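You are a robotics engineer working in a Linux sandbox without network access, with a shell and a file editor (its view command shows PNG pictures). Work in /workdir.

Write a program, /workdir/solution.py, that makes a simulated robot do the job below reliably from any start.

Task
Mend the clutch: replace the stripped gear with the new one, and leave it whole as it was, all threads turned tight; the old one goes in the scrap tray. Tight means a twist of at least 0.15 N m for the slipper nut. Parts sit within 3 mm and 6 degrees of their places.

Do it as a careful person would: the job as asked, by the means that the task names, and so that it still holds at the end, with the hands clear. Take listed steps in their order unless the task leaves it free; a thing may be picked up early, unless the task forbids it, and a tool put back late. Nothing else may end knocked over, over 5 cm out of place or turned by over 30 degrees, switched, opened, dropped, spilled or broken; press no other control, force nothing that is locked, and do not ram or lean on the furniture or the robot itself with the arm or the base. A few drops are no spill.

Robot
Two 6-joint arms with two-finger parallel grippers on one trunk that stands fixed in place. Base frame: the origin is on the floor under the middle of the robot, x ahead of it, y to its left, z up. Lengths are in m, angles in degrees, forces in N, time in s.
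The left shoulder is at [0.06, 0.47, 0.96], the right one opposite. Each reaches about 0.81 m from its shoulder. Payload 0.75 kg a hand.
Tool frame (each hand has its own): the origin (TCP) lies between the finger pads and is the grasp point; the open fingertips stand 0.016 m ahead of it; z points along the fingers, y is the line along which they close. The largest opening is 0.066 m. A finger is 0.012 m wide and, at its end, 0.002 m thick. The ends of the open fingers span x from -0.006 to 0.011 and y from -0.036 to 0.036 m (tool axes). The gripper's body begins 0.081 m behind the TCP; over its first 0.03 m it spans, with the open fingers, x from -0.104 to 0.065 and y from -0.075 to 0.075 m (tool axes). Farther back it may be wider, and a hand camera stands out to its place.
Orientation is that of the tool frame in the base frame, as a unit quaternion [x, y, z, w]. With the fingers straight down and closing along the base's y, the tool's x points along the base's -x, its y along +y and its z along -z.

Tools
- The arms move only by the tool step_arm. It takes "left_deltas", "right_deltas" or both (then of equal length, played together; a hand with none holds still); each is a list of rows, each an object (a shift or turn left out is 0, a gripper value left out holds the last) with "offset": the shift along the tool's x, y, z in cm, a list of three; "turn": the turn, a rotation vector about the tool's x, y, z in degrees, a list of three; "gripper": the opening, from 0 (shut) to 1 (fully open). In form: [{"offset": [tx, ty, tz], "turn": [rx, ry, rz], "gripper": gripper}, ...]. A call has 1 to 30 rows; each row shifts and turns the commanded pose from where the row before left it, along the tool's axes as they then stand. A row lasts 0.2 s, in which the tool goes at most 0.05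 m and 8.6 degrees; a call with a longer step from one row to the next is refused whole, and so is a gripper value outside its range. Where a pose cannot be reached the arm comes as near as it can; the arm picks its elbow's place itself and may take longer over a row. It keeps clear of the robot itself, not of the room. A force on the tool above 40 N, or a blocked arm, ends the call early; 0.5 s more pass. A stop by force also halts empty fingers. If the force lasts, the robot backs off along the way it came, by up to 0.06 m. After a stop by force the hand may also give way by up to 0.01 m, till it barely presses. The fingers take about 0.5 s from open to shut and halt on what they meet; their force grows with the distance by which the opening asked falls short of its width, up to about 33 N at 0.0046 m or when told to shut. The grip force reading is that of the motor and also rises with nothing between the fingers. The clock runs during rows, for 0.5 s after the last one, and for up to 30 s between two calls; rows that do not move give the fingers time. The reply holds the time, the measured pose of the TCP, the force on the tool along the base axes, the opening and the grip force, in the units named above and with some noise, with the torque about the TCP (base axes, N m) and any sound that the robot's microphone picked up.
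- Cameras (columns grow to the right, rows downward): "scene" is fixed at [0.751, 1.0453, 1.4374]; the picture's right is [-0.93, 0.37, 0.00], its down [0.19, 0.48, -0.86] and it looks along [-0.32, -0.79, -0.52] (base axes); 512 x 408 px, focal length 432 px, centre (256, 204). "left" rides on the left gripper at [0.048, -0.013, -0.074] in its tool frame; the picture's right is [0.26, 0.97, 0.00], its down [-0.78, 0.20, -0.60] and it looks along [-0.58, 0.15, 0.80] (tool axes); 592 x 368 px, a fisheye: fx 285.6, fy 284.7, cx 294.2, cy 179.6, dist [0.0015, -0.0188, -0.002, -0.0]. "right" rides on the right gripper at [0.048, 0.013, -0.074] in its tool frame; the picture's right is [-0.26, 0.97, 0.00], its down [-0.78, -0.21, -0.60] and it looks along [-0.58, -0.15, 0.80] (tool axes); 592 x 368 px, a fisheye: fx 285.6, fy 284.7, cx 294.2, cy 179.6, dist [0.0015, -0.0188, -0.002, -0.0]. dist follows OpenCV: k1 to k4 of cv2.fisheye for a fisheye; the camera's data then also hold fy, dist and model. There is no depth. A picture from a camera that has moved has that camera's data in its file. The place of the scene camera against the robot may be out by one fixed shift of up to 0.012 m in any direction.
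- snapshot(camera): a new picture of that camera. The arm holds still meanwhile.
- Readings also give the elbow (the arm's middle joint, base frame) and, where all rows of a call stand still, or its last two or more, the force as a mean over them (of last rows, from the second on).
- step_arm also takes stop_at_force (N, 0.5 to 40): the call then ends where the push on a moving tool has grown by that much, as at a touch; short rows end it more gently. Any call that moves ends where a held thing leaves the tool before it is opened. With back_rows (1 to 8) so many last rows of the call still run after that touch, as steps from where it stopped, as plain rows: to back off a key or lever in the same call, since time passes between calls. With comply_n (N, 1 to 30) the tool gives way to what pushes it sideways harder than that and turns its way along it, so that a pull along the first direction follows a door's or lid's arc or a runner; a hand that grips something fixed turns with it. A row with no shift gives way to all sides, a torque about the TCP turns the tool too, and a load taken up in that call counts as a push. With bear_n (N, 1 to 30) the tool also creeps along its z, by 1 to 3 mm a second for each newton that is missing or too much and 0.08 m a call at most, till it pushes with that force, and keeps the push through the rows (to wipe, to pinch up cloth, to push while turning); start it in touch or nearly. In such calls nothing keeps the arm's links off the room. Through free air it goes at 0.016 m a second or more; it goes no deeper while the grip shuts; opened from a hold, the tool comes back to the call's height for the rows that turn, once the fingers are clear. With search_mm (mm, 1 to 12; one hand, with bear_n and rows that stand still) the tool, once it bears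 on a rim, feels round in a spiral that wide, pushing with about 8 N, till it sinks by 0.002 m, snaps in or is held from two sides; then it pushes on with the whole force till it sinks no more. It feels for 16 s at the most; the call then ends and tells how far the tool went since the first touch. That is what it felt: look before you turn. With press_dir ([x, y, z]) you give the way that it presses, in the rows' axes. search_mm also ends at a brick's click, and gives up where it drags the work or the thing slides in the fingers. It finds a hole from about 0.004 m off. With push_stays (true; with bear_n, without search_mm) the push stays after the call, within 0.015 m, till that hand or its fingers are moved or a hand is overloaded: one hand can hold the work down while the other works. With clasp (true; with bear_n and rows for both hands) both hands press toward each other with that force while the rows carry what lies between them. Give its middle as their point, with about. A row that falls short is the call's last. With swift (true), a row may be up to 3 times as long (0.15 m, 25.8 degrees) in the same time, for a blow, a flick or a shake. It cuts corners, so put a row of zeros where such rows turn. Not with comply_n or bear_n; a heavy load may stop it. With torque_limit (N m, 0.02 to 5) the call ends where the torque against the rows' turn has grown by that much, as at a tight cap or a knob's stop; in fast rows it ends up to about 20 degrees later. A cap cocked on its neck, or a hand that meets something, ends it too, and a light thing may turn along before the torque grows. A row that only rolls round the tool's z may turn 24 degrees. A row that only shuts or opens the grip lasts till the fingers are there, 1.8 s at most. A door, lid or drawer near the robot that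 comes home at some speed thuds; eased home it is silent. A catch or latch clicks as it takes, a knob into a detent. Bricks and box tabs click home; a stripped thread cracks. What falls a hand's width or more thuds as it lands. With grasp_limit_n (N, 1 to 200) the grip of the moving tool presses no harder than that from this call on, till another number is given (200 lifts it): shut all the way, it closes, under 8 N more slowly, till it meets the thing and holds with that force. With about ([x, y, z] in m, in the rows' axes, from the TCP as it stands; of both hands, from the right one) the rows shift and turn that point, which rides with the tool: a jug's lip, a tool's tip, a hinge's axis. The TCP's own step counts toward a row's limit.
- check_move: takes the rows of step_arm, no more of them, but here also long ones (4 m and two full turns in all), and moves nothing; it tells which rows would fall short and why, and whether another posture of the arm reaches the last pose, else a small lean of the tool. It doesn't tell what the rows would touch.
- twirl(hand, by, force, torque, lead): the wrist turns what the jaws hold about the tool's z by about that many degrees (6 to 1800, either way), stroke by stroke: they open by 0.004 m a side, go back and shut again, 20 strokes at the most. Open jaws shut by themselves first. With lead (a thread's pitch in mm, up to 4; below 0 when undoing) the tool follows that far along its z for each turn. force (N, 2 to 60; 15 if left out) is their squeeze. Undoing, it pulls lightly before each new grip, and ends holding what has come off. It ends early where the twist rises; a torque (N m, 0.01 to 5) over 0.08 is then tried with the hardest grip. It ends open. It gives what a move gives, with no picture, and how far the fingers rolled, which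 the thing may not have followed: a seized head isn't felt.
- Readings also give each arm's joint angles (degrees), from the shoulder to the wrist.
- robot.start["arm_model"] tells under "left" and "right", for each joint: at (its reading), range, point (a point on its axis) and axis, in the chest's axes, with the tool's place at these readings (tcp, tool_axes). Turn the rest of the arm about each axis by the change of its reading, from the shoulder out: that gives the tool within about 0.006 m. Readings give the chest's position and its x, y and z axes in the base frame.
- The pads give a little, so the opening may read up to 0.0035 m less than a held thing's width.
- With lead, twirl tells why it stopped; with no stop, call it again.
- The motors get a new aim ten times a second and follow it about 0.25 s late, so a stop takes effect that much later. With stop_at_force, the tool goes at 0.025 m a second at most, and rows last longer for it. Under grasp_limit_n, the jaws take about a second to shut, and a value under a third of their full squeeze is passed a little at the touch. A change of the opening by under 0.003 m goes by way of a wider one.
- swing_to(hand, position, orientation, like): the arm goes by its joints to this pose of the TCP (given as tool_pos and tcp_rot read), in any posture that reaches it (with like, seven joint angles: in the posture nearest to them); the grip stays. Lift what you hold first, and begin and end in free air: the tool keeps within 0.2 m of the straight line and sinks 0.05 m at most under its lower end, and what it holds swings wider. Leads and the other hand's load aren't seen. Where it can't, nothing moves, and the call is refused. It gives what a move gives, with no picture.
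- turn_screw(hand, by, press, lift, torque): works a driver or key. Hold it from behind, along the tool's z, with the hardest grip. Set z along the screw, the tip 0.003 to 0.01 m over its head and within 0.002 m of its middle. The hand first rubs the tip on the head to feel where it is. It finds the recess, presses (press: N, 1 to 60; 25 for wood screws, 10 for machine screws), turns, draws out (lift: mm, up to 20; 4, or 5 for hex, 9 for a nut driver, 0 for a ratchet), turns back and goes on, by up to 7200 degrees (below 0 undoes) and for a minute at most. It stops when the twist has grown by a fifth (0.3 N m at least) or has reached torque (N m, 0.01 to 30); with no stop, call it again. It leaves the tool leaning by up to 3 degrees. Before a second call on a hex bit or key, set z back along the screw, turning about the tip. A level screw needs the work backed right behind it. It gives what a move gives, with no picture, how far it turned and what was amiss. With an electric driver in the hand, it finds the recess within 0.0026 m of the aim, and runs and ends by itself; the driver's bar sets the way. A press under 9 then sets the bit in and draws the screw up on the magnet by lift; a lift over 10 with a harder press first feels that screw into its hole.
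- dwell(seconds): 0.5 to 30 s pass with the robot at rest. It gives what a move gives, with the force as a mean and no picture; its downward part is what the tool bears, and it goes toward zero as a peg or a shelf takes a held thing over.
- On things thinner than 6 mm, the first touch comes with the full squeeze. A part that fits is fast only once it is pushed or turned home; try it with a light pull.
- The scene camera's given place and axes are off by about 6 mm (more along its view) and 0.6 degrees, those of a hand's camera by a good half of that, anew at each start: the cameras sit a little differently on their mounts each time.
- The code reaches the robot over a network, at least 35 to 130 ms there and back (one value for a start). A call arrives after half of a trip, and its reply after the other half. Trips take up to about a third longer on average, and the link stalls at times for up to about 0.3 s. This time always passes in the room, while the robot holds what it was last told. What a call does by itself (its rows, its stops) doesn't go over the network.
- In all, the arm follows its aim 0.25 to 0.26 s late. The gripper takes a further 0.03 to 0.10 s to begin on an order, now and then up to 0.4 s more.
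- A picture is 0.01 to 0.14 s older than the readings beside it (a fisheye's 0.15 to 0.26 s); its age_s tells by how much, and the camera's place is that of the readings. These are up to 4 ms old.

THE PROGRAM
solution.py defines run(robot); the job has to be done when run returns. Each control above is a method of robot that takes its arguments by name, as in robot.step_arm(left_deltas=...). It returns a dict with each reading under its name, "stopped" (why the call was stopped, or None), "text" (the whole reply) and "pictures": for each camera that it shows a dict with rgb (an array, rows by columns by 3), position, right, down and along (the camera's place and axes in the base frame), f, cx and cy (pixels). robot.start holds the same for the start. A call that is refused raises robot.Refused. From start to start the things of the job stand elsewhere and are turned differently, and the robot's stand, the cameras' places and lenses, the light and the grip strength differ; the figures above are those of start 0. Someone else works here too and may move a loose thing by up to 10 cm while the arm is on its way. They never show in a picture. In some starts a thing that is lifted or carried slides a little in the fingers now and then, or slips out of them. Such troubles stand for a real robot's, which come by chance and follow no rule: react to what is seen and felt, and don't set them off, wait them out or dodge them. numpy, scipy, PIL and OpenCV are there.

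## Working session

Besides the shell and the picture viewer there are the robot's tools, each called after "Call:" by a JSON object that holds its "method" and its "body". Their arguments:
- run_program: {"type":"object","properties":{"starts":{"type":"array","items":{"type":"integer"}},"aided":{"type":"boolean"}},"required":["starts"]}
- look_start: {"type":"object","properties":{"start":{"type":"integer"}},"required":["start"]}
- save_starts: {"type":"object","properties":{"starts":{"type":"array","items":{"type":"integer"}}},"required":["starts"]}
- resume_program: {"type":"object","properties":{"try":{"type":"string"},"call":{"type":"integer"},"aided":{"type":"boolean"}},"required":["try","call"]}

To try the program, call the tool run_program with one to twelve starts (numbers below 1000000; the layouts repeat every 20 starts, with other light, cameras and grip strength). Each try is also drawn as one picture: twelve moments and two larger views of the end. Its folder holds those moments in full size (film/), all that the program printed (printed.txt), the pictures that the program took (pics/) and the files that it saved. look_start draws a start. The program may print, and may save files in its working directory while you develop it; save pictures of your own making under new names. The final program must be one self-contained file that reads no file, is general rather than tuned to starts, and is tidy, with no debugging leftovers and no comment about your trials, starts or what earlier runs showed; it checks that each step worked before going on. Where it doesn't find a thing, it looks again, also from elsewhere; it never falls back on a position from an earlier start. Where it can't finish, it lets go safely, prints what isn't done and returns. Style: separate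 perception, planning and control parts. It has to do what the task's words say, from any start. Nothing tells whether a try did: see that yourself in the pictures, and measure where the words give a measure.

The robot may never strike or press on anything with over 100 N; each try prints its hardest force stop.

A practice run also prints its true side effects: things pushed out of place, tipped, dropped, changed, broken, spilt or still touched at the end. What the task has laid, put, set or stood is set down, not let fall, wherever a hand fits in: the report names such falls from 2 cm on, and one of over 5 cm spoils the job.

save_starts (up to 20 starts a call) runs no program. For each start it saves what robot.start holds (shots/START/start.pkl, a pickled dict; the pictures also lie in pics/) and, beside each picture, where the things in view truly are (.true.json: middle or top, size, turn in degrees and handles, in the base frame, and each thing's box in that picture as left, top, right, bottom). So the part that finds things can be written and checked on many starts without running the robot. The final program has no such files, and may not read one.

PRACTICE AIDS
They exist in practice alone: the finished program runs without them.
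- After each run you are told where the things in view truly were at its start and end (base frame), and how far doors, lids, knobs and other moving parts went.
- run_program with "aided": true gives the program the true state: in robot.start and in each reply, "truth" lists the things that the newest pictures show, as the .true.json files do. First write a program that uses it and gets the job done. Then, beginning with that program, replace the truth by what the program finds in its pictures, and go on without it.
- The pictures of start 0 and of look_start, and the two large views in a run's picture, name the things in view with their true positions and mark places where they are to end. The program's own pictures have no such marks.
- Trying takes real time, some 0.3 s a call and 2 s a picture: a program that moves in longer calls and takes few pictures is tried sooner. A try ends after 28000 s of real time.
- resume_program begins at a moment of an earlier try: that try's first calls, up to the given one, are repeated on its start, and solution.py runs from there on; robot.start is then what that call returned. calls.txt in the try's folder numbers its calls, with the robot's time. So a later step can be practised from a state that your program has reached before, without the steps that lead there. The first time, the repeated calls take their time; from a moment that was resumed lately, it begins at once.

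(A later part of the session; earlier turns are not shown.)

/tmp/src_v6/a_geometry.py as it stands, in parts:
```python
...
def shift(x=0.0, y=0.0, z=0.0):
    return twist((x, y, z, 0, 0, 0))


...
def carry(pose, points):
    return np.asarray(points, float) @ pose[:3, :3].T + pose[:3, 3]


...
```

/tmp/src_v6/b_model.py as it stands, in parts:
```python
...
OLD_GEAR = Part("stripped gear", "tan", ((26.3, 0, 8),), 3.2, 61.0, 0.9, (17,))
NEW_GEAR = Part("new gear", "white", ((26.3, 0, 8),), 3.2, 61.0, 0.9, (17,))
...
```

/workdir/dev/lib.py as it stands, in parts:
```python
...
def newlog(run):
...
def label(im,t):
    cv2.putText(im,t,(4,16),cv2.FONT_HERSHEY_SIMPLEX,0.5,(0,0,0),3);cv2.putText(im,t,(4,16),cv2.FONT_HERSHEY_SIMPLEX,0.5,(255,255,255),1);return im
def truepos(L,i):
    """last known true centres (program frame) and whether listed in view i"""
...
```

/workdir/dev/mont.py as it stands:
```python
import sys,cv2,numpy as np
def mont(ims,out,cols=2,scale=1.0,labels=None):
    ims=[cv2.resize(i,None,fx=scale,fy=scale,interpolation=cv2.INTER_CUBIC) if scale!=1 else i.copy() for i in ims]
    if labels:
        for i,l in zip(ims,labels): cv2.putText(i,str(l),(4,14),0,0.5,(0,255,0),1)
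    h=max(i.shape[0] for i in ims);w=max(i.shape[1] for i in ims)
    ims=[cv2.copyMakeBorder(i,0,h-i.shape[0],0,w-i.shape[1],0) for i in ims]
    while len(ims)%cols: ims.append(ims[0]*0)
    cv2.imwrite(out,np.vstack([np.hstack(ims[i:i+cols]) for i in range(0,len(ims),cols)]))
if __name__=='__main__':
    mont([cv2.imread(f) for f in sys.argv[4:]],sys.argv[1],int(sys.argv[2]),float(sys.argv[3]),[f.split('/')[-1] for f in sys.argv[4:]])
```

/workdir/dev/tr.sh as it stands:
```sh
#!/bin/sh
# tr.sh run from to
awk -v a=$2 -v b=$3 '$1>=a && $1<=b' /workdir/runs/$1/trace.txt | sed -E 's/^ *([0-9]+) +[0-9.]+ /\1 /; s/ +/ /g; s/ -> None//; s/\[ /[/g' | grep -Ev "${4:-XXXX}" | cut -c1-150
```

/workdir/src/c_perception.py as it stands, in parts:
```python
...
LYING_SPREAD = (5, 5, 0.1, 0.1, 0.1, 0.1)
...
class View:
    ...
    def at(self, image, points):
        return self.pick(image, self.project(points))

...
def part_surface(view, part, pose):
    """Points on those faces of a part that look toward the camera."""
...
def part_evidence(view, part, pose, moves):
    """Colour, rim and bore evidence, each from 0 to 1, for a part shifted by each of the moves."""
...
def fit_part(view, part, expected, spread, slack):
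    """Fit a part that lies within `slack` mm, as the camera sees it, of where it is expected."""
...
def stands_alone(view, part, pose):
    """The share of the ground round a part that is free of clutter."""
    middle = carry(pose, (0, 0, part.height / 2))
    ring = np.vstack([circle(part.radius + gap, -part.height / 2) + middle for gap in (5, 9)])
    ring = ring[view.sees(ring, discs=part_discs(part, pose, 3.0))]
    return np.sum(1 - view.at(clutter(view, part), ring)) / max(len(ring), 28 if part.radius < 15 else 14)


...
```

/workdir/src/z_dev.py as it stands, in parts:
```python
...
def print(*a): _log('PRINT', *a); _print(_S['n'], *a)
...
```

Call:
{"method": "run_program", "body": {"starts": [206,212,213,214,215,216,217,218,219,226,229,221], "aided": true}}

```text
start 206: the program ran to its end; ended at 966 s after 833 calls; force stops 0; side effects: none; picture: runs/027_start206/film.png
truly, at the start (base frame, m): new gear middle [0.333, 0.019, 0.854], turned 29.0 degrees; pressure plate middle [0.318, 0.16, 0.925], turned -90.0 degrees; slipper nut middle [0.318, 0.16, 0.958], turned -90.0 degrees; stripped gear middle [0.318, 0.16, 0.915], turned -90.0 degrees; scrap tray top [0.409, -0.101, 0.854], turned -75.0 degrees; gearbox middle [0.328, 0.16, 0.906], turned -90.0 degrees; steering wheel middle [0.516, 0.306, 1.002], turned to 0.0 degrees (shut 0.0, open 35.0); steering trim knob middle [0.557, 0.318, 1.043], turned to -0.0 degrees (shut -90.0, open 90.0); transmitter power switch middle [0.557, 0.367, 1.042], slid to 0.0 (shut 0.0, open 0.008); yellow-ringed spare front wheel middle [0.51, 0.2, 0.867], turned -90.0 degrees; radio transmitter middle [0.56, 0.332, 0.966], turned -90.0 degrees; truing lever middle [0.576, 0.053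, 1.005], turned to -0.0 degrees (shut 0.0, open 28.0); truer switch middle [0.544, 0.104, 0.89], slid to 0.0 (shut 0.0, open 0.012); truer arbor middle [0.583, 0.03, 0.92], turned to -0.0 degrees (shut 0.0, open 360.0); clutch leaflet middle [0.343, 0.561, 0.983], turned -95.0 degrees; scrap tray middle [0.409, -0.101, 0.86], turned -75.0 degrees
truly, at the end (base frame, m): new gear middle [0.317, 0.16, 0.915], turned 80.0 degrees; pressure plate middle [0.317, 0.16, 0.925], turned -100.0 degrees; slipper spring middle [0.317, 0.159, 0.938], turned -100.0 degrees; slipper nut middle [0.318, 0.16, 0.958], turned -165.0 degrees; stripped gear middle [0.412, -0.102, 0.858], turned -117.0 degrees; scrap tray top [0.409, -0.101, 0.854], turned -75.0 degrees; steering wheel middle [0.516, 0.306, 1.002], turned to 0.0 degrees (shut 0.0, open 35.0); steering trim knob middle [0.557, 0.318, 1.043], turned to -0.0 degrees (shut -90.0, open 90.0); clutch leaflet middle [0.343, 0.561, 0.983], turned -95.0 degrees; gearbox middle [0.328, 0.16, 0.906], turned -90.0 degrees; radio transmitter middle [0.56, 0.332, 0.966], turned -90.0 degrees; throttle trigger middle [0.56, 0.359, 0.951], turned to -0.0 degrees (shut 0.0, open 24.0); yellow-ringed spare front wheel middle [0.51, 0.2, 0.867], turned -90.0 degrees; scrap tray middle [0.409, -0.101, 0.86], turned -75.0 degrees
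truly, parts that move: steering wheel turns from 0 (shut) to 35 (open) degrees: 0 at the start, 0 to 0 on the way, 0 at the end; steering trim knob turns from -90 (shut) to 90 (open) degrees: -0 at the start, -0 to -0 on the way, -0 at the end; transmitter power switch slides from 0 (shut) to 8 (open) mm: 0 at the start, 0 to 0 on the way, 0 at the end; truing lever turns from 0 (shut) to 28 (open) degrees: -0 at the start, -0 to -0 on the way, -0 at the end; truer switch slides from 0 (shut) to 12 (open) mm: 0 at the start, 0 to 0 on the way, 0 at the end; truer arbor turns from 0 (shut) to 360 (open) degrees: -0 at the start, -0 to -0 on the way, -0 at the end; throttle trigger turns from 0 (shut) to 24 (open) degrees: -0 at the start, -0 to -0 on the way, -0 at the end
394 Setback: the pressure plate has left the fingers.
830 The nut is tight: it resists with 0.28 N m.
833 The clutch is mended.

start 212: the program ran to its end; ended at 1108 s after 729 calls; force stops 0; side effects: none; picture: runs/027_start212/film.png
truly, at the start (base frame, m): new gear middle [0.473, 0.047, 0.854], turned 86.0 degrees; pressure plate middle [0.368, 0.16, 0.925], turned -90.0 degrees; slipper spring middle [0.368, 0.16, 0.938], turned -90.0 degrees; spring retainer middle [0.368, 0.16, 0.949], turned -90.0 degrees; slipper nut middle [0.368, 0.16, 0.958], turned -90.0 degrees; stripped gear middle [0.368, 0.16, 0.915], turned -90.0 degrees; scrap tray top [0.351, -0.029, 0.854], turned -62.0 degrees; steering wheel middle [0.566, 0.306, 1.002], turned to 0.0 degrees (shut 0.0, open 35.0); steering trim knob middle [0.607, 0.318, 1.043], turned to -0.0 degrees (shut -90.0, open 90.0); transmitter power switch middle [0.607, 0.367, 1.042], slid to 0.0 (shut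 0.0, open 0.008); scrap tray middle [0.351, -0.029, 0.86], turned -62.0 degrees; gearbox middle [0.378, 0.16, 0.906], turned -90.0 degrees; radio transmitter middle [0.61, 0.332, 0.966], turned -90.0 degrees; throttle trigger middle [0.61, 0.359, 0.951], turned to -0.0 degrees (shut 0.0, open 24.0); clutch leaflet middle [0.375, 0.593, 0.983], turned -91.0 degrees; yellow-ringed spare front wheel middle [0.56, 0.2, 0.867], turned -90.0 degrees
truly, at the end (base frame, m): new gear middle [0.438, 0.05, 0.854], turned 98.0 degrees; pressure plate middle [0.484, 0.212, 0.856], turned -97.0 degrees; slipper nut middle [0.454, 0.259, 0.855], turned -141.0 degrees; stripped gear middle [0.351, -0.028, 0.858], turned -67.0 degrees; scrap tray top [0.351, -0.029, 0.854], turned -62.0 degrees; steering wheel middle [0.566, 0.306, 1.002], turned to 0.0 degrees (shut 0.0, open 35.0); clutch leaflet middle [0.375, 0.593, 0.983], turned -91.0 degrees; gearbox middle [0.378, 0.16, 0.906], turned -90.0 degrees; radio transmitter middle [0.61, 0.332, 0.966], turned -90.0 degrees
truly, parts that move: steering wheel turns from 0 (shut) to 35 (open) degrees: 0 at the start, 0 to 0 on the way, 0 at the end; steering trim knob turns from -90 (shut) to 90 (open) degrees: -0 at the start, -0 to -0 on the way, -0 at the end; transmitter power switch slides from 0 (shut) to 8 (open) mm: 0 at the start, 0 to 0 on the way, 0 at the end; throttle trigger turns from 0 (shut) to 24 (open) degrees: -0 at the start, -0 to -0 on the way, -0 at the end; truing lever turns from 0 (shut) to 28 (open) degrees: -0 at the start, -0 to -0 on the way, -0 at the end; truer arbor turns from 0 (shut) to 360 (open) degrees: -0 at the start, -0 to -0 on the way, -0 at the end; truer switch slides from 0 (shut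) to 12 (open) mm: 0 at the start, 0 to 0 on the way, 0 at the end
74 Setback: the new gear is not seen where it was set down.
97 Setback: the new gear is nowhere to be seen.
337 Setback: the pressure plate has left the fingers.
420 Setback: the stripped gear is not seen where it was set down.
441 Setback: the stripped gear is nowhere to be seen.
487 Setback: the new gear is nowhere to be seen.
521 Setback: the new gear is nowhere to be seen.
555 Setback: the new gear is nowhere to be seen.
590 Setback: the new gear is nowhere to be seen.
624 Setback: the new gear is nowhere to be seen.
658 Setback: the new gear is nowhere to be seen.
692 Setback: the new gear is nowhere to be seen.
726 Setback: the new gear is nowhere to be seen.
729 Not done: put the new gear on the shaft; put the pressure plate on the shaft; put the spring on the shaft; put the spring retainer on the shaft; put the slipper nut on the shaft; tighten the slipper nut.

start 213: the program ran to its end; ended at 950 s after 857 calls; force stops 0; side effects: none; picture: runs/027_start213/film.png
truly, at the start (base frame, m): new gear middle [0.482, -0.05, 0.854], turned 136.0 degrees; pressure plate middle [0.368, 0.16, 0.925], turned -90.0 degrees; slipper spring middle [0.368, 0.16, 0.938], turned -90.0 degrees; slipper nut middle [0.368, 0.16, 0.958], turned -90.0 degrees; stripped gear middle [0.368, 0.16, 0.915], turned -90.0 degrees; scrap tray top [0.367, -0.048, 0.854], turned -96.0 degrees; gearbox middle [0.378, 0.16, 0.906], turned -90.0 degrees; steering wheel middle [0.566, 0.306, 1.002], turned to 0.0 degrees (shut 0.0, open 35.0); steering trim knob middle [0.607, 0.318, 1.043], turned to -0.0 degrees (shut -90.0, open 90.0); yellow-ringed spare front wheel middle [0.56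, 0.2, 0.867], turned -90.0 degrees; scrap tray middle [0.367, -0.048, 0.86], turned -96.0 degrees; transmitter power switch middle [0.607, 0.367, 1.042], slid to 0.0 (shut 0.0, open 0.008); radio transmitter middle [0.61, 0.332, 0.966], turned -90.0 degrees; truing lever middle [0.626, 0.053, 1.005], turned to -0.0 degrees (shut 0.0, open 28.0); throttle trigger middle [0.61, 0.359, 0.951], turned to -0.0 degrees (shut 0.0, open 24.0); clutch leaflet middle [0.414, 0.595, 0.983], turned -90.0 degrees
truly, at the end (base frame, m): new gear middle [0.368, 0.16, 0.915], turned -169.0 degrees; pressure plate middle [0.368, 0.16, 0.925], turned 133.0 degrees; slipper spring middle [0.368, 0.161, 0.938], turned -95.0 degrees; slipper nut middle [0.368, 0.16, 0.958], turned -109.0 degrees; stripped gear middle [0.367, -0.046, 0.858], turned -102.0 degrees; scrap tray top [0.367, -0.048, 0.854], turned -96.0 degrees; steering wheel middle [0.566, 0.306, 1.002], turned to 0.0 degrees (shut 0.0, open 35.0); clutch leaflet middle [0.414, 0.595, 0.983], turned -90.0 degrees; steering trim knob middle [0.607, 0.318, 1.043], turned to -0.0 degrees (shut -90.0, open 90.0); gearbox middle [0.378, 0.16, 0.906], turned -90.0 degrees; throttle trigger middle [0.61, 0.359, 0.951], turned to -0.0 degrees (shut 0.0, open 24.0); radio transmitter middle [0.61, 0.332, 0.966], turned -90.0 degrees
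truly, parts that move: steering wheel turns from 0 (shut) to 35 (open) degrees: 0 at the start, 0 to 0 on the way, 0 at the end; steering trim knob turns from -90 (shut) to 90 (open) degrees: -0 at the start, -0 to -0 on the way, -0 at the end; transmitter power switch slides from 0 (shut) to 8 (open) mm: 0 at the start, 0 to 0 on the way, 0 at the end; truing lever turns from 0 (shut) to 28 (open) degrees: -0 at the start, -0 to -0 on the way, -0 at the end; throttle trigger turns from 0 (shut) to 24 (open) degrees: -0 at the start, -0 to -0 on the way, -0 at the end; truer arbor turns from 0 (shut) to 360 (open) degrees: -0 at the start, -0 to -0 on the way, -0 at the end; truer switch slides from 0 (shut) to 12 (open) mm: 0 at the start, 0 to 0 on the way, 0 at the end
854 The nut is tight: it resists with 0.25 N m.
857 The clutch is mended.

start 214: the program ran to its end; ended at 929 s after 771 calls; force stops 0; side effects: none; picture: runs/027_start214/film.png
truly, at the start (base frame, m): new gear middle [0.493, 0.197, 0.854], turned -61.0 degrees; pressure plate middle [0.368, 0.26, 0.925], turned -90.0 degrees; slipper spring middle [0.368, 0.26, 0.938], turned -90.0 degrees; spring retainer middle [0.368, 0.26, 0.949], turned -90.0 degrees; slipper nut middle [0.368, 0.26, 0.958], turned -90.0 degrees; stripped gear middle [0.368, 0.26, 0.915], turned -90.0 degrees; scrap tray top [0.379, 0.116, 0.854], turned -104.0 degrees; steering wheel middle [0.566, 0.406, 1.002], turned to 0.0 degrees (shut 0.0, open 35.0); transmitter power switch middle [0.607, 0.467, 1.042], slid to 0.0 (shut 0.0, open 0.008); steering trim knob middle [0.607, 0.418, 1.043], turned to -0.0 degrees (shut -90.0, open 90.0); throttle trigger middle [0.61, 0.459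, 0.951], turned to -0.0 degrees (shut 0.0, open 24.0); radio transmitter middle [0.61, 0.432, 0.966], turned -90.0 degrees; gearbox middle [0.378, 0.26, 0.906], turned -90.0 degrees; clutch leaflet middle [0.39, 0.759, 0.983], turned -98.0 degrees; yellow-ringed spare front wheel middle [0.56, 0.3, 0.867], turned -90.0 degrees; red charging lead middle [0.623, 0.635, 0.853]
truly, at the end (base frame, m): new gear middle [0.367, 0.26, 0.915], turned 108.0 degrees; pressure plate middle [0.368, 0.26, 0.925], turned -92.0 degrees; slipper spring middle [0.367, 0.26, 0.938], turned -92.0 degrees; slipper nut middle [0.368, 0.26, 0.958], turned -167.0 degrees; stripped gear middle [0.381, 0.116, 0.858], turned -140.0 degrees; scrap tray top [0.379, 0.116, 0.854], turned -104.0 degrees; gearbox middle [0.378, 0.26, 0.906], turned -90.0 degrees; steering wheel middle [0.566, 0.406, 1.002], turned to 0.0 degrees (shut 0.0, open 35.0); radio transmitter middle [0.61, 0.432, 0.966], turned -90.0 degrees; scrap tray middle [0.379, 0.116, 0.86], turned -104.0 degrees; yellow-ringed spare front wheel middle [0.56, 0.3, 0.867], turned -90.0 degrees; truing lever middle [0.626, 0.153, 1.005], turned to -0.0 degrees (shut 0.0, open 28.0)
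truly, parts that move: steering wheel turns from 0 (shut) to 35 (open) degrees: 0 at the start, 0 to 0 on the way, 0 at the end; transmitter power switch slides from 0 (shut) to 8 (open) mm: 0 at the start, 0 to 0 on the way, 0 at the end; steering trim knob turns from -90 (shut) to 90 (open) degrees: -0 at the start, -0 to -0 on the way, -0 at the end; throttle trigger turns from 0 (shut) to 24 (open) degrees: -0 at the start, -0 to -0 on the way, -0 at the end; truing lever turns from 0 (shut) to 28 (open) degrees: -0 at the start, -0 to -0 on the way, -0 at the end; truer arbor turns from 0 (shut) to 360 (open) degrees: -0 at the start, -0 to -0 on the way, -0 at the end; truer switch slides from 0 (shut) to 12 (open) mm: 0 at the start, 0 to 0 on the way, 0 at the end
768 The nut is tight: it resists with 0.26 N m.
771 The clutch is mended.

start 215: the program ran to its end; ended at 950 s after 828 calls; force stops 0; side effects: none; picture: runs/027_start215/film.png
truly, at the start (base frame, m): new gear middle [0.386, 0.0, 0.854], turned -3.0 degrees; pressure plate middle [0.318, 0.11, 0.925], turned -90.0 degrees; slipper spring middle [0.318, 0.11, 0.938], turned -90.0 degrees; slipper nut middle [0.318, 0.11, 0.958], turned -90.0 degrees; stripped gear middle [0.318, 0.11, 0.915], turned -90.0 degrees; scrap tray top [0.398, -0.113, 0.854], turned -103.0 degrees; steering wheel middle [0.516, 0.256, 1.002], turned to 0.0 degrees (shut 0.0, open 35.0); steering trim knob middle [0.557, 0.268, 1.043], turned to -0.0 degrees (shut -90.0, open 90.0); transmitter power switch middle [0.557, 0.317, 1.042], slid to 0.0 (shut 0.0, open 0.008); gearbox middle [0.328, 0.11, 0.906], turned -90.0 degrees; scrap tray middle [0.398, -0.113, 0.86], turned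 -103.0 degrees; radio transmitter middle [0.56, 0.282, 0.966], turned -90.0 degrees; throttle trigger middle [0.56, 0.309, 0.951], turned to -0.0 degrees (shut 0.0, open 24.0); truing lever middle [0.576, 0.003, 1.005], turned to -0.0 degrees (shut 0.0, open 28.0); yellow-ringed spare front wheel middle [0.51, 0.15, 0.867], turned -90.0 degrees; truer switch middle [0.544, 0.054, 0.89], slid to 0.0 (shut 0.0, open 0.012)
truly, at the end (base frame, m): new gear middle [0.318, 0.11, 0.915], turned 24.0 degrees; pressure plate middle [0.318, 0.11, 0.925], turned -92.0 degrees; slipper spring middle [0.317, 0.11, 0.938], turned -99.0 degrees; slipper nut middle [0.318, 0.11, 0.958], turned -118.0 degrees; stripped gear middle [0.399, -0.114, 0.858], turned -105.0 degrees; scrap tray top [0.398, -0.113, 0.854], turned -103.0 degrees; steering wheel middle [0.516, 0.256, 1.002], turned to 0.0 degrees (shut 0.0, open 35.0); steering trim knob middle [0.557, 0.268, 1.043], turned to -0.0 degrees (shut -90.0, open 90.0); clutch leaflet middle [0.325, 0.604, 0.983], turned -91.0 degrees; throttle trigger middle [0.56, 0.309, 0.951], turned to -0.0 degrees (shut 0.0, open 24.0); radio transmitter middle [0.56, 0.282, 0.966], turned -90.0 degrees; gearbox middle [0.328, 0.11, 0.906], turned -90.0 degrees; scrap tray middle [0.398, -0.113, 0.86], turned -103.0 degrees; sanding block middle [0.54, -0.215, 0.865], turned 0.0 degrees; yellow-ringed spare front wheel middle [0.51, 0.15, 0.867], turned -90.0 degrees
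truly, parts that move: steering wheel turns from 0 (shut) to 35 (open) degrees: 0 at the start, 0 to 0 on the way, 0 at the end; steering trim knob turns from -90 (shut) to 90 (open) degrees: -0 at the start, -0 to -0 on the way, -0 at the end; transmitter power switch slides from 0 (shut) to 8 (open) mm: 0 at the start, 0 to 0 on the way, 0 at the end; throttle trigger turns from 0 (shut) to 24 (open) degrees: -0 at the start, -0 to -0 on the way, -0 at the end; truing lever turns from 0 (shut) to 28 (open) degrees: -0 at the start, -0 to -0 on the way, -0 at the end; truer switch slides from 0 (shut) to 12 (open) mm: 0 at the start, 0 to 0 on the way, 0 at the end; truer arbor turns from 0 (shut) to 360 (open) degrees: -0 at the start, -0 to -0 on the way, -0 at the end
825 The nut is tight: it resists with 0.32 N m.
828 The clutch is mended.

start 216: the program ran to its end; ended at 930 s after 803 calls; force stops 0; side effects: none; picture: runs/027_start216/film.png
truly, at the start (base frame, m): new gear middle [0.393, -0.034, 0.854], turned 128.0 degrees; pressure plate middle [0.318, 0.16, 0.925], turned -90.0 degrees; slipper nut middle [0.318, 0.16, 0.958], turned -90.0 degrees; stripped gear middle [0.318, 0.16, 0.915], turned -90.0 degrees; scrap tray top [0.282, -0.06, 0.854], turned -82.0 degrees; steering wheel middle [0.516, 0.306, 1.002], turned to 0.0 degrees (shut 0.0, open 35.0); steering trim knob middle [0.557, 0.318, 1.043], turned to -0.0 degrees (shut -90.0, open 90.0); transmitter power switch middle [0.557, 0.367, 1.042], slid to 0.0 (shut 0.0, open 0.008); gearbox middle [0.328, 0.16, 0.906], turned -90.0 degrees; radio transmitter middle [0.56, 0.332, 0.966], turned -90.0 degrees; yellow-ringed spare front wheel middle [0.51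, 0.2, 0.867], turned -90.0 degrees; truing lever middle [0.576, 0.053, 1.005], turned to -0.0 degrees (shut 0.0, open 28.0)
truly, at the end (base frame, m): new gear middle [0.318, 0.161, 0.915], turned 179.0 degrees; pressure plate middle [0.318, 0.16, 0.925], turned -100.0 degrees; slipper spring middle [0.317, 0.161, 0.938], turned -90.0 degrees; slipper nut middle [0.318, 0.16, 0.958], turned -164.0 degrees; stripped gear middle [0.282, -0.06, 0.858], turned -79.0 degrees; scrap tray top [0.282, -0.061, 0.854], turned -82.0 degrees; steering wheel middle [0.516, 0.306, 1.002], turned to 0.0 degrees (shut 0.0, open 35.0); steering trim knob middle [0.557, 0.318, 1.043], turned to -0.0 degrees (shut -90.0, open 90.0); gearbox middle [0.328, 0.16, 0.906], turned -90.0 degrees; radio transmitter middle [0.56, 0.332, 0.966], turned -90.0 degrees; clutch leaflet middle [0.338, 0.679, 0.983], turned -93.0 degrees; yellow-ringed spare front wheel middle [0.51, 0.2, 0.867], turned -90.0 degrees; scrap tray middle [0.282, -0.061, 0.86], turned -82.0 degrees
truly, parts that move: steering wheel turns from 0 (shut) to 35 (open) degrees: 0 at the start, 0 to 0 on the way, 0 at the end; steering trim knob turns from -90 (shut) to 90 (open) degrees: -0 at the start, -0 to -0 on the way, -0 at the end; transmitter power switch slides from 0 (shut) to 8 (open) mm: 0 at the start, 0 to 0 on the way, 0 at the end; truing lever turns from 0 (shut) to 28 (open) degrees: -0 at the start, -0 to -0 on the way, -0 at the end; truer arbor turns from 0 (shut) to 360 (open) degrees: -0 at the start, -0 to -0 on the way, -0 at the end; truer switch slides from 0 (shut) to 12 (open) mm: 0 at the start, 0 to 0 on the way, 0 at the end; throttle trigger turns from 0 (shut) to 24 (open) degrees: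 -0 at the start, -0 to -0 on the way, -0 at the end
800 The nut is tight: it resists with 0.25 N m.
803 The clutch is mended.

start 217: the program ran to its end; ended at 1080 s after 913 calls; force stops 0; side effects: none; picture: runs/027_start217/film.png
truly, at the start (base frame, m): new gear middle [0.348, -0.035, 0.854], turned -29.0 degrees; pressure plate middle [0.368, 0.11, 0.925], turned -90.0 degrees; slipper spring middle [0.368, 0.11, 0.938], turned -90.0 degrees; spring retainer middle [0.368, 0.11, 0.949], turned -90.0 degrees; slipper nut middle [0.368, 0.11, 0.958], turned -90.0 degrees; stripped gear middle [0.368, 0.11, 0.915], turned -90.0 degrees; scrap tray top [0.367, -0.199, 0.854], turned -81.0 degrees; steering wheel middle [0.566, 0.256, 1.002], turned to 0.0 degrees (shut 0.0, open 35.0); gearbox middle [0.378, 0.11, 0.906], turned -90.0 degrees; steering trim knob middle [0.607, 0.268, 1.043], turned to -0.0 degrees (shut -90.0, open 90.0); transmitter power switch middle [0.607, 0.317, 1.042], slid to 0.0 (shut 0.0, open 0.008); scrap tray middle [0.367, -0.199, 0.86], turned -81.0 degrees; radio transmitter middle [0.61, 0.282, 0.966], turned -90.0 degrees; throttle trigger middle [0.61, 0.309, 0.951], turned to -0.0 degrees (shut 0.0, open 24.0); yellow-ringed spare front wheel middle [0.56, 0.15, 0.867], turned -90.0 degrees; truing lever middle [0.626, 0.003, 1.005], turned to -0.0 degrees (shut 0.0, open 28.0)
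truly, at the end (base frame, m): new gear middle [0.368, 0.11, 0.915], turned 21.0 degrees; pressure plate middle [0.368, 0.109, 0.925], turned -91.0 degrees; slipper spring middle [0.367, 0.11, 0.938], turned -94.0 degrees; spring retainer middle [0.368, 0.11, 0.949], turned -92.0 degrees; slipper nut middle [0.368, 0.11, 0.958], turned -101.0 degrees; stripped gear middle [0.366, -0.197, 0.858], turned -91.0 degrees; scrap tray top [0.367, -0.199, 0.854], turned -81.0 degrees; clutch leaflet middle [0.369, 0.573, 0.983], turned -88.0 degrees; steering wheel middle [0.566, 0.256, 1.002], turned to 0.0 degrees (shut 0.0, open 35.0); scrap tray middle [0.367, -0.199, 0.86], turned -81.0 degrees; steering trim knob middle [0.607, 0.268, 1.043], turned to -0.0 degrees (shut -90.0, open 90.0); gearbox middle [0.378, 0.11, 0.906], turned -90.0 degrees; throttle trigger middle [0.61, 0.309, 0.951], turned to -0.0 degrees (shut 0.0, open 24.0); radio transmitter middle [0.61, 0.282, 0.966], turned -90.0 degrees
truly, parts that move: steering wheel turns from 0 (shut) to 35 (open) degrees: 0 at the start, 0 to 0 on the way, 0 at the end; steering trim knob turns from -90 (shut) to 90 (open) degrees: -0 at the start, -0 to -0 on the way, -0 at the end; transmitter power switch slides from 0 (shut) to 8 (open) mm: 0 at the start, 0 to 0 on the way, 0 at the end; throttle trigger turns from 0 (shut) to 24 (open) degrees: -0 at the start, -0 to -0 on the way, -0 at the end; truing lever turns from 0 (shut) to 28 (open) degrees: -0 at the start, -0 to -0 on the way, -0 at the end; truer switch slides from 0 (shut) to 12 (open) mm: 0 at the start, 0 to 0 on the way, 0 at the end; truer arbor turns from 0 (shut) to 360 (open) degrees: -0 at the start, -0 to -0 on the way, -0 at the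 end
910 The nut is tight: it resists with 0.25 N m.
913 The clutch is mended.

start 218: the program ran to its end; ended at 1041 s after 858 calls; force stops 0; side effects: none; picture: runs/027_start218/film.png
truly, at the start (base frame, m): new gear middle [0.308, -0.118, 0.854], turned -113.0 degrees; pressure plate middle [0.368, 0.06, 0.925], turned -90.0 degrees; slipper spring middle [0.368, 0.06, 0.938], turned -90.0 degrees; slipper nut middle [0.368, 0.06, 0.958], turned -90.0 degrees; stripped gear middle [0.368, 0.06, 0.915], turned -90.0 degrees; scrap tray top [0.424, -0.172, 0.854], turned -74.0 degrees; gearbox middle [0.378, 0.06, 0.906], turned -90.0 degrees; steering wheel middle [0.566, 0.206, 1.002], turned to 0.0 degrees (shut 0.0, open 35.0); scrap tray middle [0.424, -0.172, 0.86], turned -74.0 degrees; steering trim knob middle [0.607, 0.218, 1.043], turned to -0.0 degrees (shut -90.0, open 90.0); transmitter power switch middle [0.607, 0.267, 1.042], slid to 0.0 (shut 0.0, open 0.008); radio transmitter middle [0.61, 0.232, 0.966], turned -90.0 degrees; clutch leaflet middle [0.391, 0.464, 0.983], turned -91.0 degrees; throttle trigger middle [0.61, 0.259, 0.951], turned to -0.0 degrees (shut 0.0, open 24.0); yellow-ringed spare front wheel middle [0.56, 0.1, 0.867], turned -90.0 degrees; truing lever middle [0.625, -0.047, 1.005], turned to -0.0 degrees (shut 0.0, open 28.0)
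truly, at the end (base frame, m): new gear middle [0.366, 0.061, 0.915], turned -5.0 degrees; pressure plate middle [0.367, 0.061, 0.925], turned -91.0 degrees; slipper spring middle [0.366, 0.061, 0.938], turned -93.0 degrees; slipper nut middle [0.366, 0.061, 0.958], turned -126.0 degrees; stripped gear middle [0.421, -0.173, 0.858], turned -90.0 degrees; scrap tray top [0.424, -0.172, 0.854], turned -74.0 degrees; clutch leaflet middle [0.391, 0.464, 0.983], turned -91.0 degrees; steering wheel middle [0.566, 0.206, 1.002], turned to 0.0 degrees (shut 0.0, open 35.0); steering trim knob middle [0.607, 0.218, 1.043], turned to -0.0 degrees (shut -90.0, open 90.0); scrap tray middle [0.424, -0.172, 0.86], turned -74.0 degrees; throttle trigger middle [0.61, 0.259, 0.951], turned to -0.0 degrees (shut 0.0, open 24.0); radio transmitter middle [0.61, 0.232, 0.966], turned -90.0 degrees; gearbox middle [0.376, 0.061, 0.906], turned -91.0 degrees
truly, parts that move: steering wheel turns from 0 (shut) to 35 (open) degrees: 0 at the start, 0 to 0 on the way, 0 at the end; steering trim knob turns from -90 (shut) to 90 (open) degrees: -0 at the start, -0 to -0 on the way, -0 at the end; transmitter power switch slides from 0 (shut) to 8 (open) mm: 0 at the start, 0 to 0 on the way, 0 at the end; throttle trigger turns from 0 (shut) to 24 (open) degrees: -0 at the start, -0 to -0 on the way, -0 at the end; truing lever turns from 0 (shut) to 28 (open) degrees: -0 at the start, -0 to -0 on the way, -0 at the end; truer arbor turns from 0 (shut) to 360 (open) degrees: -0 at the start, -0 to -0 on the way, -0 at the end; truer switch slides from 0 (shut) to 12 (open) mm: 0 at the start, 0 to 0 on the way, 0 at the end
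855 The nut is tight: it resists with 0.26 N m.
858 The clutch is mended.

start 219: the program ran to its end; ended at 1071 s after 961 calls; force stops 0; side effects: none; picture: runs/027_start219/film.png
truly, at the start (base frame, m): new gear middle [0.468, 0.036, 0.854], turned -22.0 degrees; pressure plate middle [0.418, 0.16, 0.925], turned -90.0 degrees; slipper nut middle [0.418, 0.16, 0.958], turned -90.0 degrees; stripped gear middle [0.418, 0.16, 0.915], turned -90.0 degrees; scrap tray top [0.471, -0.105, 0.854], turned -160.0 degrees; gearbox middle [0.428, 0.16, 0.906], turned -90.0 degrees; scrap tray middle [0.471, -0.105, 0.86], turned -160.0 degrees; steering wheel middle [0.616, 0.306, 1.002], turned to 0.0 degrees (shut 0.0, open 35.0); steering trim knob middle [0.657, 0.318, 1.043], turned to -0.0 degrees (shut -90.0, open 90.0); transmitter power switch middle [0.657, 0.367, 1.042], slid to 0.0 (shut 0.0, open 0.008); radio transmitter middle [0.66, 0.332, 0.966], turned -90.0 degrees; yellow-ringed spare front wheel middle [0.61, 0.2, 0.867], turned -90.0 degrees; throttle trigger middle [0.66, 0.359, 0.951], turned to -0.0 degrees (shut 0.0, open 24.0); truing lever middle [0.676, 0.053, 1.005], turned to -0.0 degrees (shut 0.0, open 28.0); truer switch middle [0.644, 0.104, 0.89], slid to 0.0 (shut 0.0, open 0.012); sanding block middle [0.64, -0.165, 0.865], turned 0.0 degrees
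truly, at the end (base frame, m): new gear middle [0.418, 0.16, 0.915], turned 15.0 degrees; pressure plate middle [0.418, 0.16, 0.925], turned -92.0 degrees; slipper spring middle [0.418, 0.16, 0.938], turned -93.0 degrees; slipper nut middle [0.418, 0.16, 0.958], turned -113.0 degrees; stripped gear middle [0.468, -0.105, 0.858], turned -144.0 degrees; scrap tray top [0.471, -0.105, 0.854], turned -160.0 degrees; steering wheel middle [0.616, 0.306, 1.002], turned to 0.0 degrees (shut 0.0, open 35.0); gearbox middle [0.428, 0.16, 0.906], turned -90.0 degrees; steering trim knob middle [0.657, 0.318, 1.043], turned to -0.0 degrees (shut -90.0, open 90.0); clutch leaflet middle [0.444, 0.667, 0.983], turned -95.0 degrees
truly, parts that move: steering wheel turns from 0 (shut) to 35 (open) degrees: 0 at the start, 0 to 0 on the way, 0 at the end; steering trim knob turns from -90 (shut) to 90 (open) degrees: -0 at the start, -0 to -0 on the way, -0 at the end; transmitter power switch slides from 0 (shut) to 8 (open) mm: 0 at the start, 0 to 0 on the way, 0 at the end; throttle trigger turns from 0 (shut) to 24 (open) degrees: -0 at the start, -0 to -0 on the way, -0 at the end; truing lever turns from 0 (shut) to 28 (open) degrees: -0 at the start, -0 to -0 on the way, -0 at the end; truer switch slides from 0 (shut) to 12 (open) mm: 0 at the start, 0 to 0 on the way, 0 at the end; truer arbor turns from 0 (shut) to 360 (open) degrees: -0 at the start, -0 to -0 on the way, -0 at the end
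958 The nut is tight: it resists with 0.27 N m.
961 The clutch is mended.

start 226: the program ran to its end; ended at 886 s after 758 calls; force stops 0; side effects: none; picture: runs/027_start226/film.png
truly, at the start (base frame, m): new gear middle [0.333, 0.019, 0.854], turned 29.0 degrees; pressure plate middle [0.318, 0.16, 0.925], turned -90.0 degrees; slipper spring middle [0.318, 0.16, 0.938], turned -90.0 degrees; slipper nut middle [0.318, 0.16, 0.958], turned -90.0 degrees; stripped gear middle [0.318, 0.16, 0.915], turned -90.0 degrees; scrap tray top [0.409, -0.101, 0.854], turned -75.0 degrees; steering wheel middle [0.516, 0.306, 1.002], turned to 0.0 degrees (shut 0.0, open 35.0); steering trim knob middle [0.557, 0.318, 1.043], turned to -0.0 degrees (shut -90.0, open 90.0); transmitter power switch middle [0.557, 0.367, 1.042], slid to 0.0 (shut 0.0, open 0.008); gearbox middle [0.328, 0.16, 0.906], turned -90.0 degrees; radio transmitter middle [0.56, 0.332, 0.966], turned -90.0 degrees; clutch leaflet middle [0.343, 0.561, 0.983], turned -95.0 degrees; yellow-ringed spare front wheel middle [0.51, 0.2, 0.867], turned -90.0 degrees; truing lever middle [0.576, 0.053, 1.005], turned to -0.0 degrees (shut 0.0, open 28.0); truer arbor middle [0.583, 0.03, 0.92], turned to -0.0 degrees (shut 0.0, open 360.0)
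truly, at the end (base frame, m): new gear middle [0.317, 0.161, 0.915], turned 80.0 degrees; pressure plate middle [0.317, 0.161, 0.925], turned -102.0 degrees; slipper spring middle [0.317, 0.161, 0.938], turned -103.0 degrees; slipper nut middle [0.317, 0.16, 0.958], turned -105.0 degrees; stripped gear middle [0.41, -0.1, 0.858], turned -114.0 degrees; scrap tray top [0.409, -0.101, 0.854], turned -75.0 degrees; steering wheel middle [0.516, 0.306, 1.002], turned to 0.0 degrees (shut 0.0, open 35.0); steering trim knob middle [0.557, 0.318, 1.043], turned to -0.0 degrees (shut -90.0, open 90.0); clutch leaflet middle [0.343, 0.561, 0.983], turned -95.0 degrees; gearbox middle [0.327, 0.16, 0.906], turned -90.0 degrees; radio transmitter middle [0.56, 0.332, 0.966], turned -90.0 degrees; throttle trigger middle [0.56, 0.359, 0.951], turned to -0.0 degrees (shut 0.0, open 24.0); yellow-ringed spare front wheel middle [0.51, 0.2, 0.867], turned -90.0 degrees; scrap tray middle [0.409, -0.101, 0.86], turned -75.0 degrees
truly, parts that move: steering wheel turns from 0 (shut) to 35 (open) degrees: 0 at the start, 0 to 0 on the way, 0 at the end; steering trim knob turns from -90 (shut) to 90 (open) degrees: -0 at the start, -0 to -0 on the way, -0 at the end; transmitter power switch slides from 0 (shut) to 8 (open) mm: 0 at the start, 0 to 0 on the way, 0 at the end; truing lever turns from 0 (shut) to 28 (open) degrees: -0 at the start, -0 to -0 on the way, -0 at the end; truer arbor turns from 0 (shut) to 360 (open) degrees: -0 at the start, -0 to -0 on the way, -0 at the end; throttle trigger turns from 0 (shut) to 24 (open) degrees: -0 at the start, -0 to -0 on the way, -0 at the end; truer switch slides from 0 (shut) to 12 (open) mm: 0 at the start, 0 to 0 on the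 way, 0 at the end
755 The nut is tight: it resists with 0.28 N m.
758 The clutch is mended.

start 229: the program ran to its end; ended at 1193 s after 1038 calls; force stops 0; side effects: none; picture: runs/027_start229/film.png
truly, at the start (base frame, m): new gear middle [0.447, -0.033, 0.854], turned -15.0 degrees; pressure plate middle [0.318, 0.06, 0.925], turned -90.0 degrees; slipper spring middle [0.318, 0.06, 0.938], turned -90.0 degrees; slipper nut middle [0.318, 0.06, 0.958], turned -90.0 degrees; stripped gear middle [0.318, 0.06, 0.915], turned -90.0 degrees; scrap tray top [0.296, -0.202, 0.854], turned -33.0 degrees; steering wheel middle [0.516, 0.206, 1.002], turned to 0.0 degrees (shut 0.0, open 35.0); gearbox middle [0.328, 0.06, 0.906], turned -90.0 degrees; steering trim knob middle [0.557, 0.218, 1.043], turned to -0.0 degrees (shut -90.0, open 90.0); transmitter power switch middle [0.557, 0.267, 1.042], slid to 0.0 (shut 0.0, open 0.008); scrap tray middle [0.296, -0.202, 0.86], turned -33.0 degrees; radio transmitter middle [0.56, 0.232, 0.966], turned -90.0 degrees; yellow-ringed spare front wheel middle [0.51, 0.1, 0.867], turned -90.0 degrees; throttle trigger middle [0.56, 0.259, 0.951], turned to -0.0 degrees (shut 0.0, open 24.0); truing lever middle [0.576, -0.047, 1.005], turned to -0.0 degrees (shut 0.0, open 28.0); truer arbor middle [0.583, -0.07, 0.92], turned to -0.0 degrees (shut 0.0, open 360.0)
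truly, at the end (base frame, m): new gear middle [0.316, 0.062, 0.915], turned 34.0 degrees; pressure plate middle [0.316, 0.062, 0.925], turned -93.0 degrees; slipper spring middle [0.316, 0.062, 0.938], turned -94.0 degrees; slipper nut middle [0.316, 0.062, 0.958], turned 118.0 degrees; stripped gear middle [0.294, -0.202, 0.858], turned -138.0 degrees; scrap tray top [0.296, -0.202, 0.854], turned -33.0 degrees; clutch leaflet middle [0.341, 0.548, 0.983], turned -85.0 degrees; transmitter power switch middle [0.557, 0.267, 1.042], slid to 0.0 (shut 0.0, open 0.008); scrap tray middle [0.296, -0.202, 0.86], turned -33.0 degrees; steering wheel middle [0.516, 0.206, 1.002], turned to 0.0 degrees (shut 0.0, open 35.0); steering trim knob middle [0.557, 0.218, 1.043], turned to -0.0 degrees (shut -90.0, open 90.0); radio transmitter middle [0.56, 0.232, 0.966], turned -90.0 degrees; sanding block middle [0.54, -0.265, 0.865], turned 0.0 degrees; gearbox middle [0.326, 0.061, 0.906], turned -92.0 degrees
truly, parts that move: steering wheel turns from 0 (shut) to 35 (open) degrees: 0 at the start, 0 to 0 on the way, 0 at the end; steering trim knob turns from -90 (shut) to 90 (open) degrees: -0 at the start, -0 to -0 on the way, -0 at the end; transmitter power switch slides from 0 (shut) to 8 (open) mm: 0 at the start, 0 to 0 on the way, 0 at the end; throttle trigger turns from 0 (shut) to 24 (open) degrees: -0 at the start, -0 to -0 on the way, -0 at the end; truing lever turns from 0 (shut) to 28 (open) degrees: -0 at the start, -0 to -0 on the way, -0 at the end; truer arbor turns from 0 (shut) to 360 (open) degrees: -0 at the start, -0 to -0 on the way, -0 at the end; truer switch slides from 0 (shut) to 12 (open) mm: 0 at the start, 0 to 0 on the way, 0 at the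 end
869 Setback: the gearbox is not seen where it stood.
894 Setback: the gearbox is not seen where it stood.
957 Setback: the gearbox is not seen where it stood.
1035 The nut is tight: it resists with 0.30 N m.
1038 The clutch is mended.

start 221: the program ran to its end; ended at 1009 s after 835 calls; force stops 0; side effects: none; picture: runs/027_start221/film.png
truly, at the start (base frame, m): new gear middle [0.387, 0.051, 0.854], turned 90.0 degrees; pressure plate middle [0.418, 0.16, 0.925], turned -90.0 degrees; slipper nut middle [0.418, 0.16, 0.958], turned -90.0 degrees; stripped gear middle [0.418, 0.16, 0.915], turned -90.0 degrees; scrap tray top [0.463, -0.088, 0.854], turned -56.0 degrees; gearbox middle [0.428, 0.16, 0.906], turned -90.0 degrees; scrap tray middle [0.463, -0.088, 0.86], turned -56.0 degrees; steering wheel middle [0.616, 0.306, 1.002], turned to 0.0 degrees (shut 0.0, open 35.0); steering trim knob middle [0.657, 0.318, 1.043], turned to -0.0 degrees (shut -90.0, open 90.0); transmitter power switch middle [0.657, 0.367, 1.042], slid to 0.0 (shut 0.0, open 0.008); yellow-ringed spare front wheel middle [0.61, 0.2, 0.867], turned -90.0 degrees; radio transmitter middle [0.66, 0.332, 0.966], turned -90.0 degrees; throttle trigger middle [0.66, 0.359, 0.951], turned to -0.0 degrees (shut 0.0, open 24.0); truing lever middle [0.676, 0.053, 1.005], turned to -0.0 degrees (shut 0.0, open 28.0); truer switch middle [0.644, 0.104, 0.89], slid to 0.0 (shut 0.0, open 0.012); clutch leaflet middle [0.468, 0.64, 0.983], turned -90.0 degrees
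truly, at the end (base frame, m): new gear middle [0.415, 0.161, 0.915], turned 108.0 degrees; pressure plate middle [0.416, 0.161, 0.925], turned -94.0 degrees; slipper spring middle [0.415, 0.16, 0.938], turned -93.0 degrees; slipper nut middle [0.416, 0.161, 0.958], turned -174.0 degrees; stripped gear middle [0.461, -0.089, 0.858], turned -79.0 degrees; scrap tray top [0.463, -0.088, 0.854], turned -56.0 degrees; steering wheel middle [0.616, 0.306, 1.002], turned to 0.0 degrees (shut 0.0, open 35.0); gearbox middle [0.426, 0.16, 0.906], turned -92.0 degrees; clutch leaflet middle [0.468, 0.64, 0.983], turned -90.0 degrees; steering trim knob middle [0.657, 0.318, 1.043], turned to -0.0 degrees (shut -90.0, open 90.0)
truly, parts that move: steering wheel turns from 0 (shut) to 35 (open) degrees: 0 at the start, 0 to 0 on the way, 0 at the end; steering trim knob turns from -90 (shut) to 90 (open) degrees: -0 at the start, -0 to -0 on the way, -0 at the end; transmitter power switch slides from 0 (shut) to 8 (open) mm: 0 at the start, 0 to 0 on the way, 0 at the end; throttle trigger turns from 0 (shut) to 24 (open) degrees: -0 at the start, -0 to -0 on the way, -0 at the end; truing lever turns from 0 (shut) to 28 (open) degrees: -0 at the start, -0 to -0 on the way, -0 at the end; truer switch slides from 0 (shut) to 12 (open) mm: 0 at the start, 0 to 0 on the way, 0 at the end; truer arbor turns from 0 (shut) to 360 (open) degrees: -0 at the start, -0 to -0 on the way, -0 at the end
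832 The nut is tight: it resists with 0.27 N m.
835 The clutch is mended.
```

```bash
cd /workdir; dev/tr.sh 027_start212 0 125 'track_gearbox|settle|feel' | head -60; cat dev/t_find3.py
```

```text
0 > survey 
7 > calibrate left [362.26 133.95 -7.93] (stripped gear,pressure plate,spring,spring retainer)
27 cal [0.04 -1.17 0.09 -1.48 1.83 2.42] [0.53 2.85 -7.04] [365.88 161.86 9.13 -0.74 -1.04 0.62] [2.76 3.04 2.53 2.05 2.61 3.03] 9
27 take_stock v1 [0] tray None whi(471,50)
27 take_stock v4 [0] tray None whi(471,50)
27 take_stock v5 [0] tray [350.4 -26.41 0. ] whi(471,50)
27 take_stock v6 [0] tray [350.4 -26.41 0. ] whi(471,50)
27 take_stock v7 [0] tray [350.4 -26.41 0. ] whi(472,49)
27 take_stock v9 [0] tray [350.51 -24.96 0.01] whi(472,49)
27 > search [365.88 161.86 0. ] the scrap tray
29 take_stock v10 [0] tray [350.51 -24.96 0.01] whi(471,50)
31 take_stock v11 [0] tray [352.09 -24.35 0.02] whi(472,49)
33 take_stock v12 [0] tray [352.09 -24.35 0.02] whi(471,51)
33 > locate new gear [471.75 51.32 -0.01]
33 > search [471.75 51.32 -0.01] the new gear
35 take_stock v13 [0] tray [351.25 -25.53 0.04] whi(472,49)
37 confirm new gear -> True [1] [471.89 49.68 -0.02]
37 > bring new gear on the shaft
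37 > take_from_bench new gear on the shaft
41 confirm new gear -> True [1] [471.67 49.47 -0.03]
55 seize new gear left/10 [471.76 49.32 19.04] [7] [4.36 0. 19.58 -0.04 10.12 0.08] o=53.1
56 > set_down new gear on the shaft
60 TRUTH v16 new gear [437. 49. 136.] tilt 0
60 held v16 [1.5 0.23 0.45 -0.09 -0.27] 0.45 o=53.1
60 take_stock v16 [0] tray [352.6 -25.93 0.02] 
74 TRUTH v17 new gear [438. 50. 4.] tilt 0
74 confirm new gear -> False [1] None
74 PRINT Setback: the new gear is not seen where it was set down.
74 > bring new gear on the shaft
74 > recover new gear
74 > locate new gear [436.33 52.4 52.67]
74 > search [436.33 52.4 52.67] the new gear
78 take_stock v18 [0] tray [351.22 -23.8 0.04] 
80 take_stock v19 [0] tray [350.66 -26.89 0.03] 
82 take_stock v20 [0] tray [350.66 -26.89 0.03] 
86 take_stock v21 [0] tray [350.66 -26.89 0.03] 
89 take_stock v22 [0] tray [350.66 -26.89 0.03] 
91 take_stock v23 [0] tray [351.31 -25.04 0.04] 
93 take_stock v24 [0] tray [349.52 -26.56 0. ] 
97 take_stock v25 [0] tray [349.52 -26.56 0. ] 
97 PRINT Setback: the new gear is nowhere to be seen.
97 > bring new gear on the shaft
97 > recover new gear
100 sight_on_shaft v26 new gear -> -0.08 [0] False
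100 > locate new gear [435.05 20.62 227.1 ]
100 > search [435.05 20.62 227.1 ] the new gear
103 take_stock v27 [0] tray [350.12 -25.28 0.03] whi(436,52)
105 confirm new gear -> True [1] [436.7 52.29 -0.02]
105 > bring slipper nut on the bench
105 > take_from_shaft slipper nut on the bench
105 > unscrew 
110 roll left 193.99 [1] T=0.04 o=37.0 q6=-159.1 [359.09 163.3 143.81]
112 sight_on_shaft v30 slipper nut -> 1.00 [0] True
import sys;sys.path.insert(0,'/workdir/dev')
from lib import *
R=pickle.load(open('/tmp/find.pkl','rb'));C={}
def crop(x):
    if x['run'] not in C: C[x['run']]=newlog(x['run'])
    v=C[x['run']]['view'](x['i'],True);p=BYNAME[x['part']]
    c=v.project(carry(x['pose'],(0,0,p.height/2)));s=(p.radius+14)*286/x['dist']*2;z=110/s
    M=np.float32([[z,0,55-c[0]*z],[0,z,55-c[1]*z]])
    im=np.uint8(np.clip(cv2.warpAffine(v.rgb[...,::-1]*(0.75+0.25*v.open[...,None]),M,(110,110),flags=cv2.INTER_CUBIC),0,255)).copy()
    return label(im,'%.2f %s/%d'%(x['sup'],x['run'][9:],x['i']))
ims=[];blank=np.zeros((110,110,3),np.uint8)
for p in BYNAME:
    sel=[]
    for x in sorted([x for x in R if x['part']==p and not x['ok'] and x['hit']>.75],key=lambda x:-x['sup']):
        if all(length(x['rel']-y['rel'])>20 for y in sel): sel.append(x)
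        if len(sel)==8:break
    bad=sorted([x for x in R if x['part']==p and x['ok'] and x['vis']>.9 and x['dist']<340 and not(x['run']=='018_start50' and x['i']>26)],key=lambda x:min(x['sup'],x['hit']))
    ims+=([crop(x) for x in sel]+[blank]*8)[:8]+([crop(x) for x in bad[:10:2]]+[blank]*5)[:5]
mont(ims,'/tmp/m.png',13,1)
```

```bash
cd /workdir/dev; cat > /tmp/a.py <<'EOF'
import sys;sys.path.insert(0,'/workdir/dev')
from lib import *
L=newlog('027_start212');ims=[]
idx=[(15,NEW_GEAR),(16,NEW_GEAR),(17,NEW_GEAR),(18,NEW_GEAR),(19,NEW_GEAR),(28,NEW_GEAR)]
idx+=[(i,OLD_GEAR) for i,r in enumerate(L['views']) if 415<r['n']<428][:3]
for i,p in idx:
    v=L['view'](i);c=truepos(L,i)[p][0]
    fit=fit_part(v,p,shift(*(c-(0,0,4))),LYING_SPREAD,5)
    s=carry(fit.pose,part_surface(v,p,fit.pose))
    print(i,p.name,'%.2f'%fit.support,part_evidence(v,p,fit.pose,np.zeros((1,3)))[0],'rgb',np.median(v.at(v.rgb,s),axis=0).round(),[np.percentile(v.at(h,s),[10,50,90]) for h in v.hsv], '%.2f'%stands_alone(v,p,fit.pose))
    ims.append(label(np.uint8(v.rgb[...,::-1]).copy(),str(i)))
mont(ims,'/tmp/m.png',3,0.75)
EOF
python /tmp/a.py
```

```text
15 new gear 0.78 [0.56 0.86 0.98] rgb [254. 206. 169.] [array([19.64, 25.33, 30.02]), array([0.29, 0.34, 0.48]), array([148.05, 254.42, 254.89])] 1.00
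16 new gear 0.45 [0.13 0.75 0.96] rgb [177. 129. 104.] [array([19.52, 20.14, 20.41]), array([0.38, 0.41, 0.47]), array([158.82, 177.14, 244.95])] 1.00
17 new gear 0.57 [0.23 0.82 0.98] rgb [203. 148. 121.] [array([19.65, 20.19, 23.4 ]), array([0.35, 0.41, 0.44]), array([162.7 , 202.78, 254.83])] 1.00
18 new gear 0.93 [0.92 0.91 0.97] rgb [255. 236. 207.] [array([23.39, 36.2 , 37.59]), array([0.18, 0.19, 0.35]), array([220.35, 254.65, 254.96])] 1.00
numpy/_core/fromnumeric.py:3860: RuntimeWarning: Mean of empty slice.
  return _methods._mean(a, axis=axis, dtype=dtype,
numpy/_core/_methods.py:136: RuntimeWarning: invalid value encountered in divide
  ret = um.true_divide(
Traceback (most recent call last):
  File "/tmp/a.py", line 10, in <module>
    print(i,p.name,'%.2f'%fit.support,part_evidence(v,p,fit.pose,np.zeros((1,3)))[0],'rgb',np.median(v.at(v.rgb,s),axis=0).round(),[np.percentile(v.at(h,s),[10,50,90]) for h in v.hsv], '%.2f'%stands_alone(v,p,fit.pose))
                                                                                                                                    ~~~~~~~~~~~~~^^^^^^^^^^^^^^^^^^^^^^
IndexError: index -1 is out of bounds for axis 0 with size 0
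```

```bash
cd /workdir/dev; sed -i 's/(19,NEW_GEAR)/(27,NEW_GEAR)/; s/^    print(i,p.name/    if len(s): print(i,p.name/' /tmp/a.py; python /tmp/a.py 2>&1 | tail -5 | sed 's/array//g'
```

```text
18 new gear 0.93 [0.92 0.91 0.97] rgb [255. 236. 207.] [([23.39, 36.2 , 37.59]), ([0.18, 0.19, 0.35]), ([220.35, 254.65, 254.96])] 1.00
27 new gear 0.94 [0.94 0.89 0.98] rgb [255. 234. 205.] [([23.69, 34.35, 35.78]), ([0.18, 0.19, 0.34]), ([228.48, 254.72, 254.97])] 1.00
28 new gear 0.94 [0.94 0.89 0.98] rgb [255. 255. 234.] [([27.03, 59.97, 60.73]), ([0.06, 0.08, 0.33]), ([242.08, 254.78, 254.98])] 1.00
55 stripped gear 0.55 [0.24 0.71 0.97] rgb [114.  70.  42.] [([16.26, 23.7 , 24.12]), ([0.61, 0.64, 0.79]), ([ 72.55, 114.09, 146.34])] 1.00
56 stripped gear 0.68 [0.41 0.8  0.97] rgb [208. 136.  81.] [([18.24, 25.57, 25.82]), ([0.6 , 0.61, 0.71]), ([157.01, 208.42, 214.47])] 1.00
```

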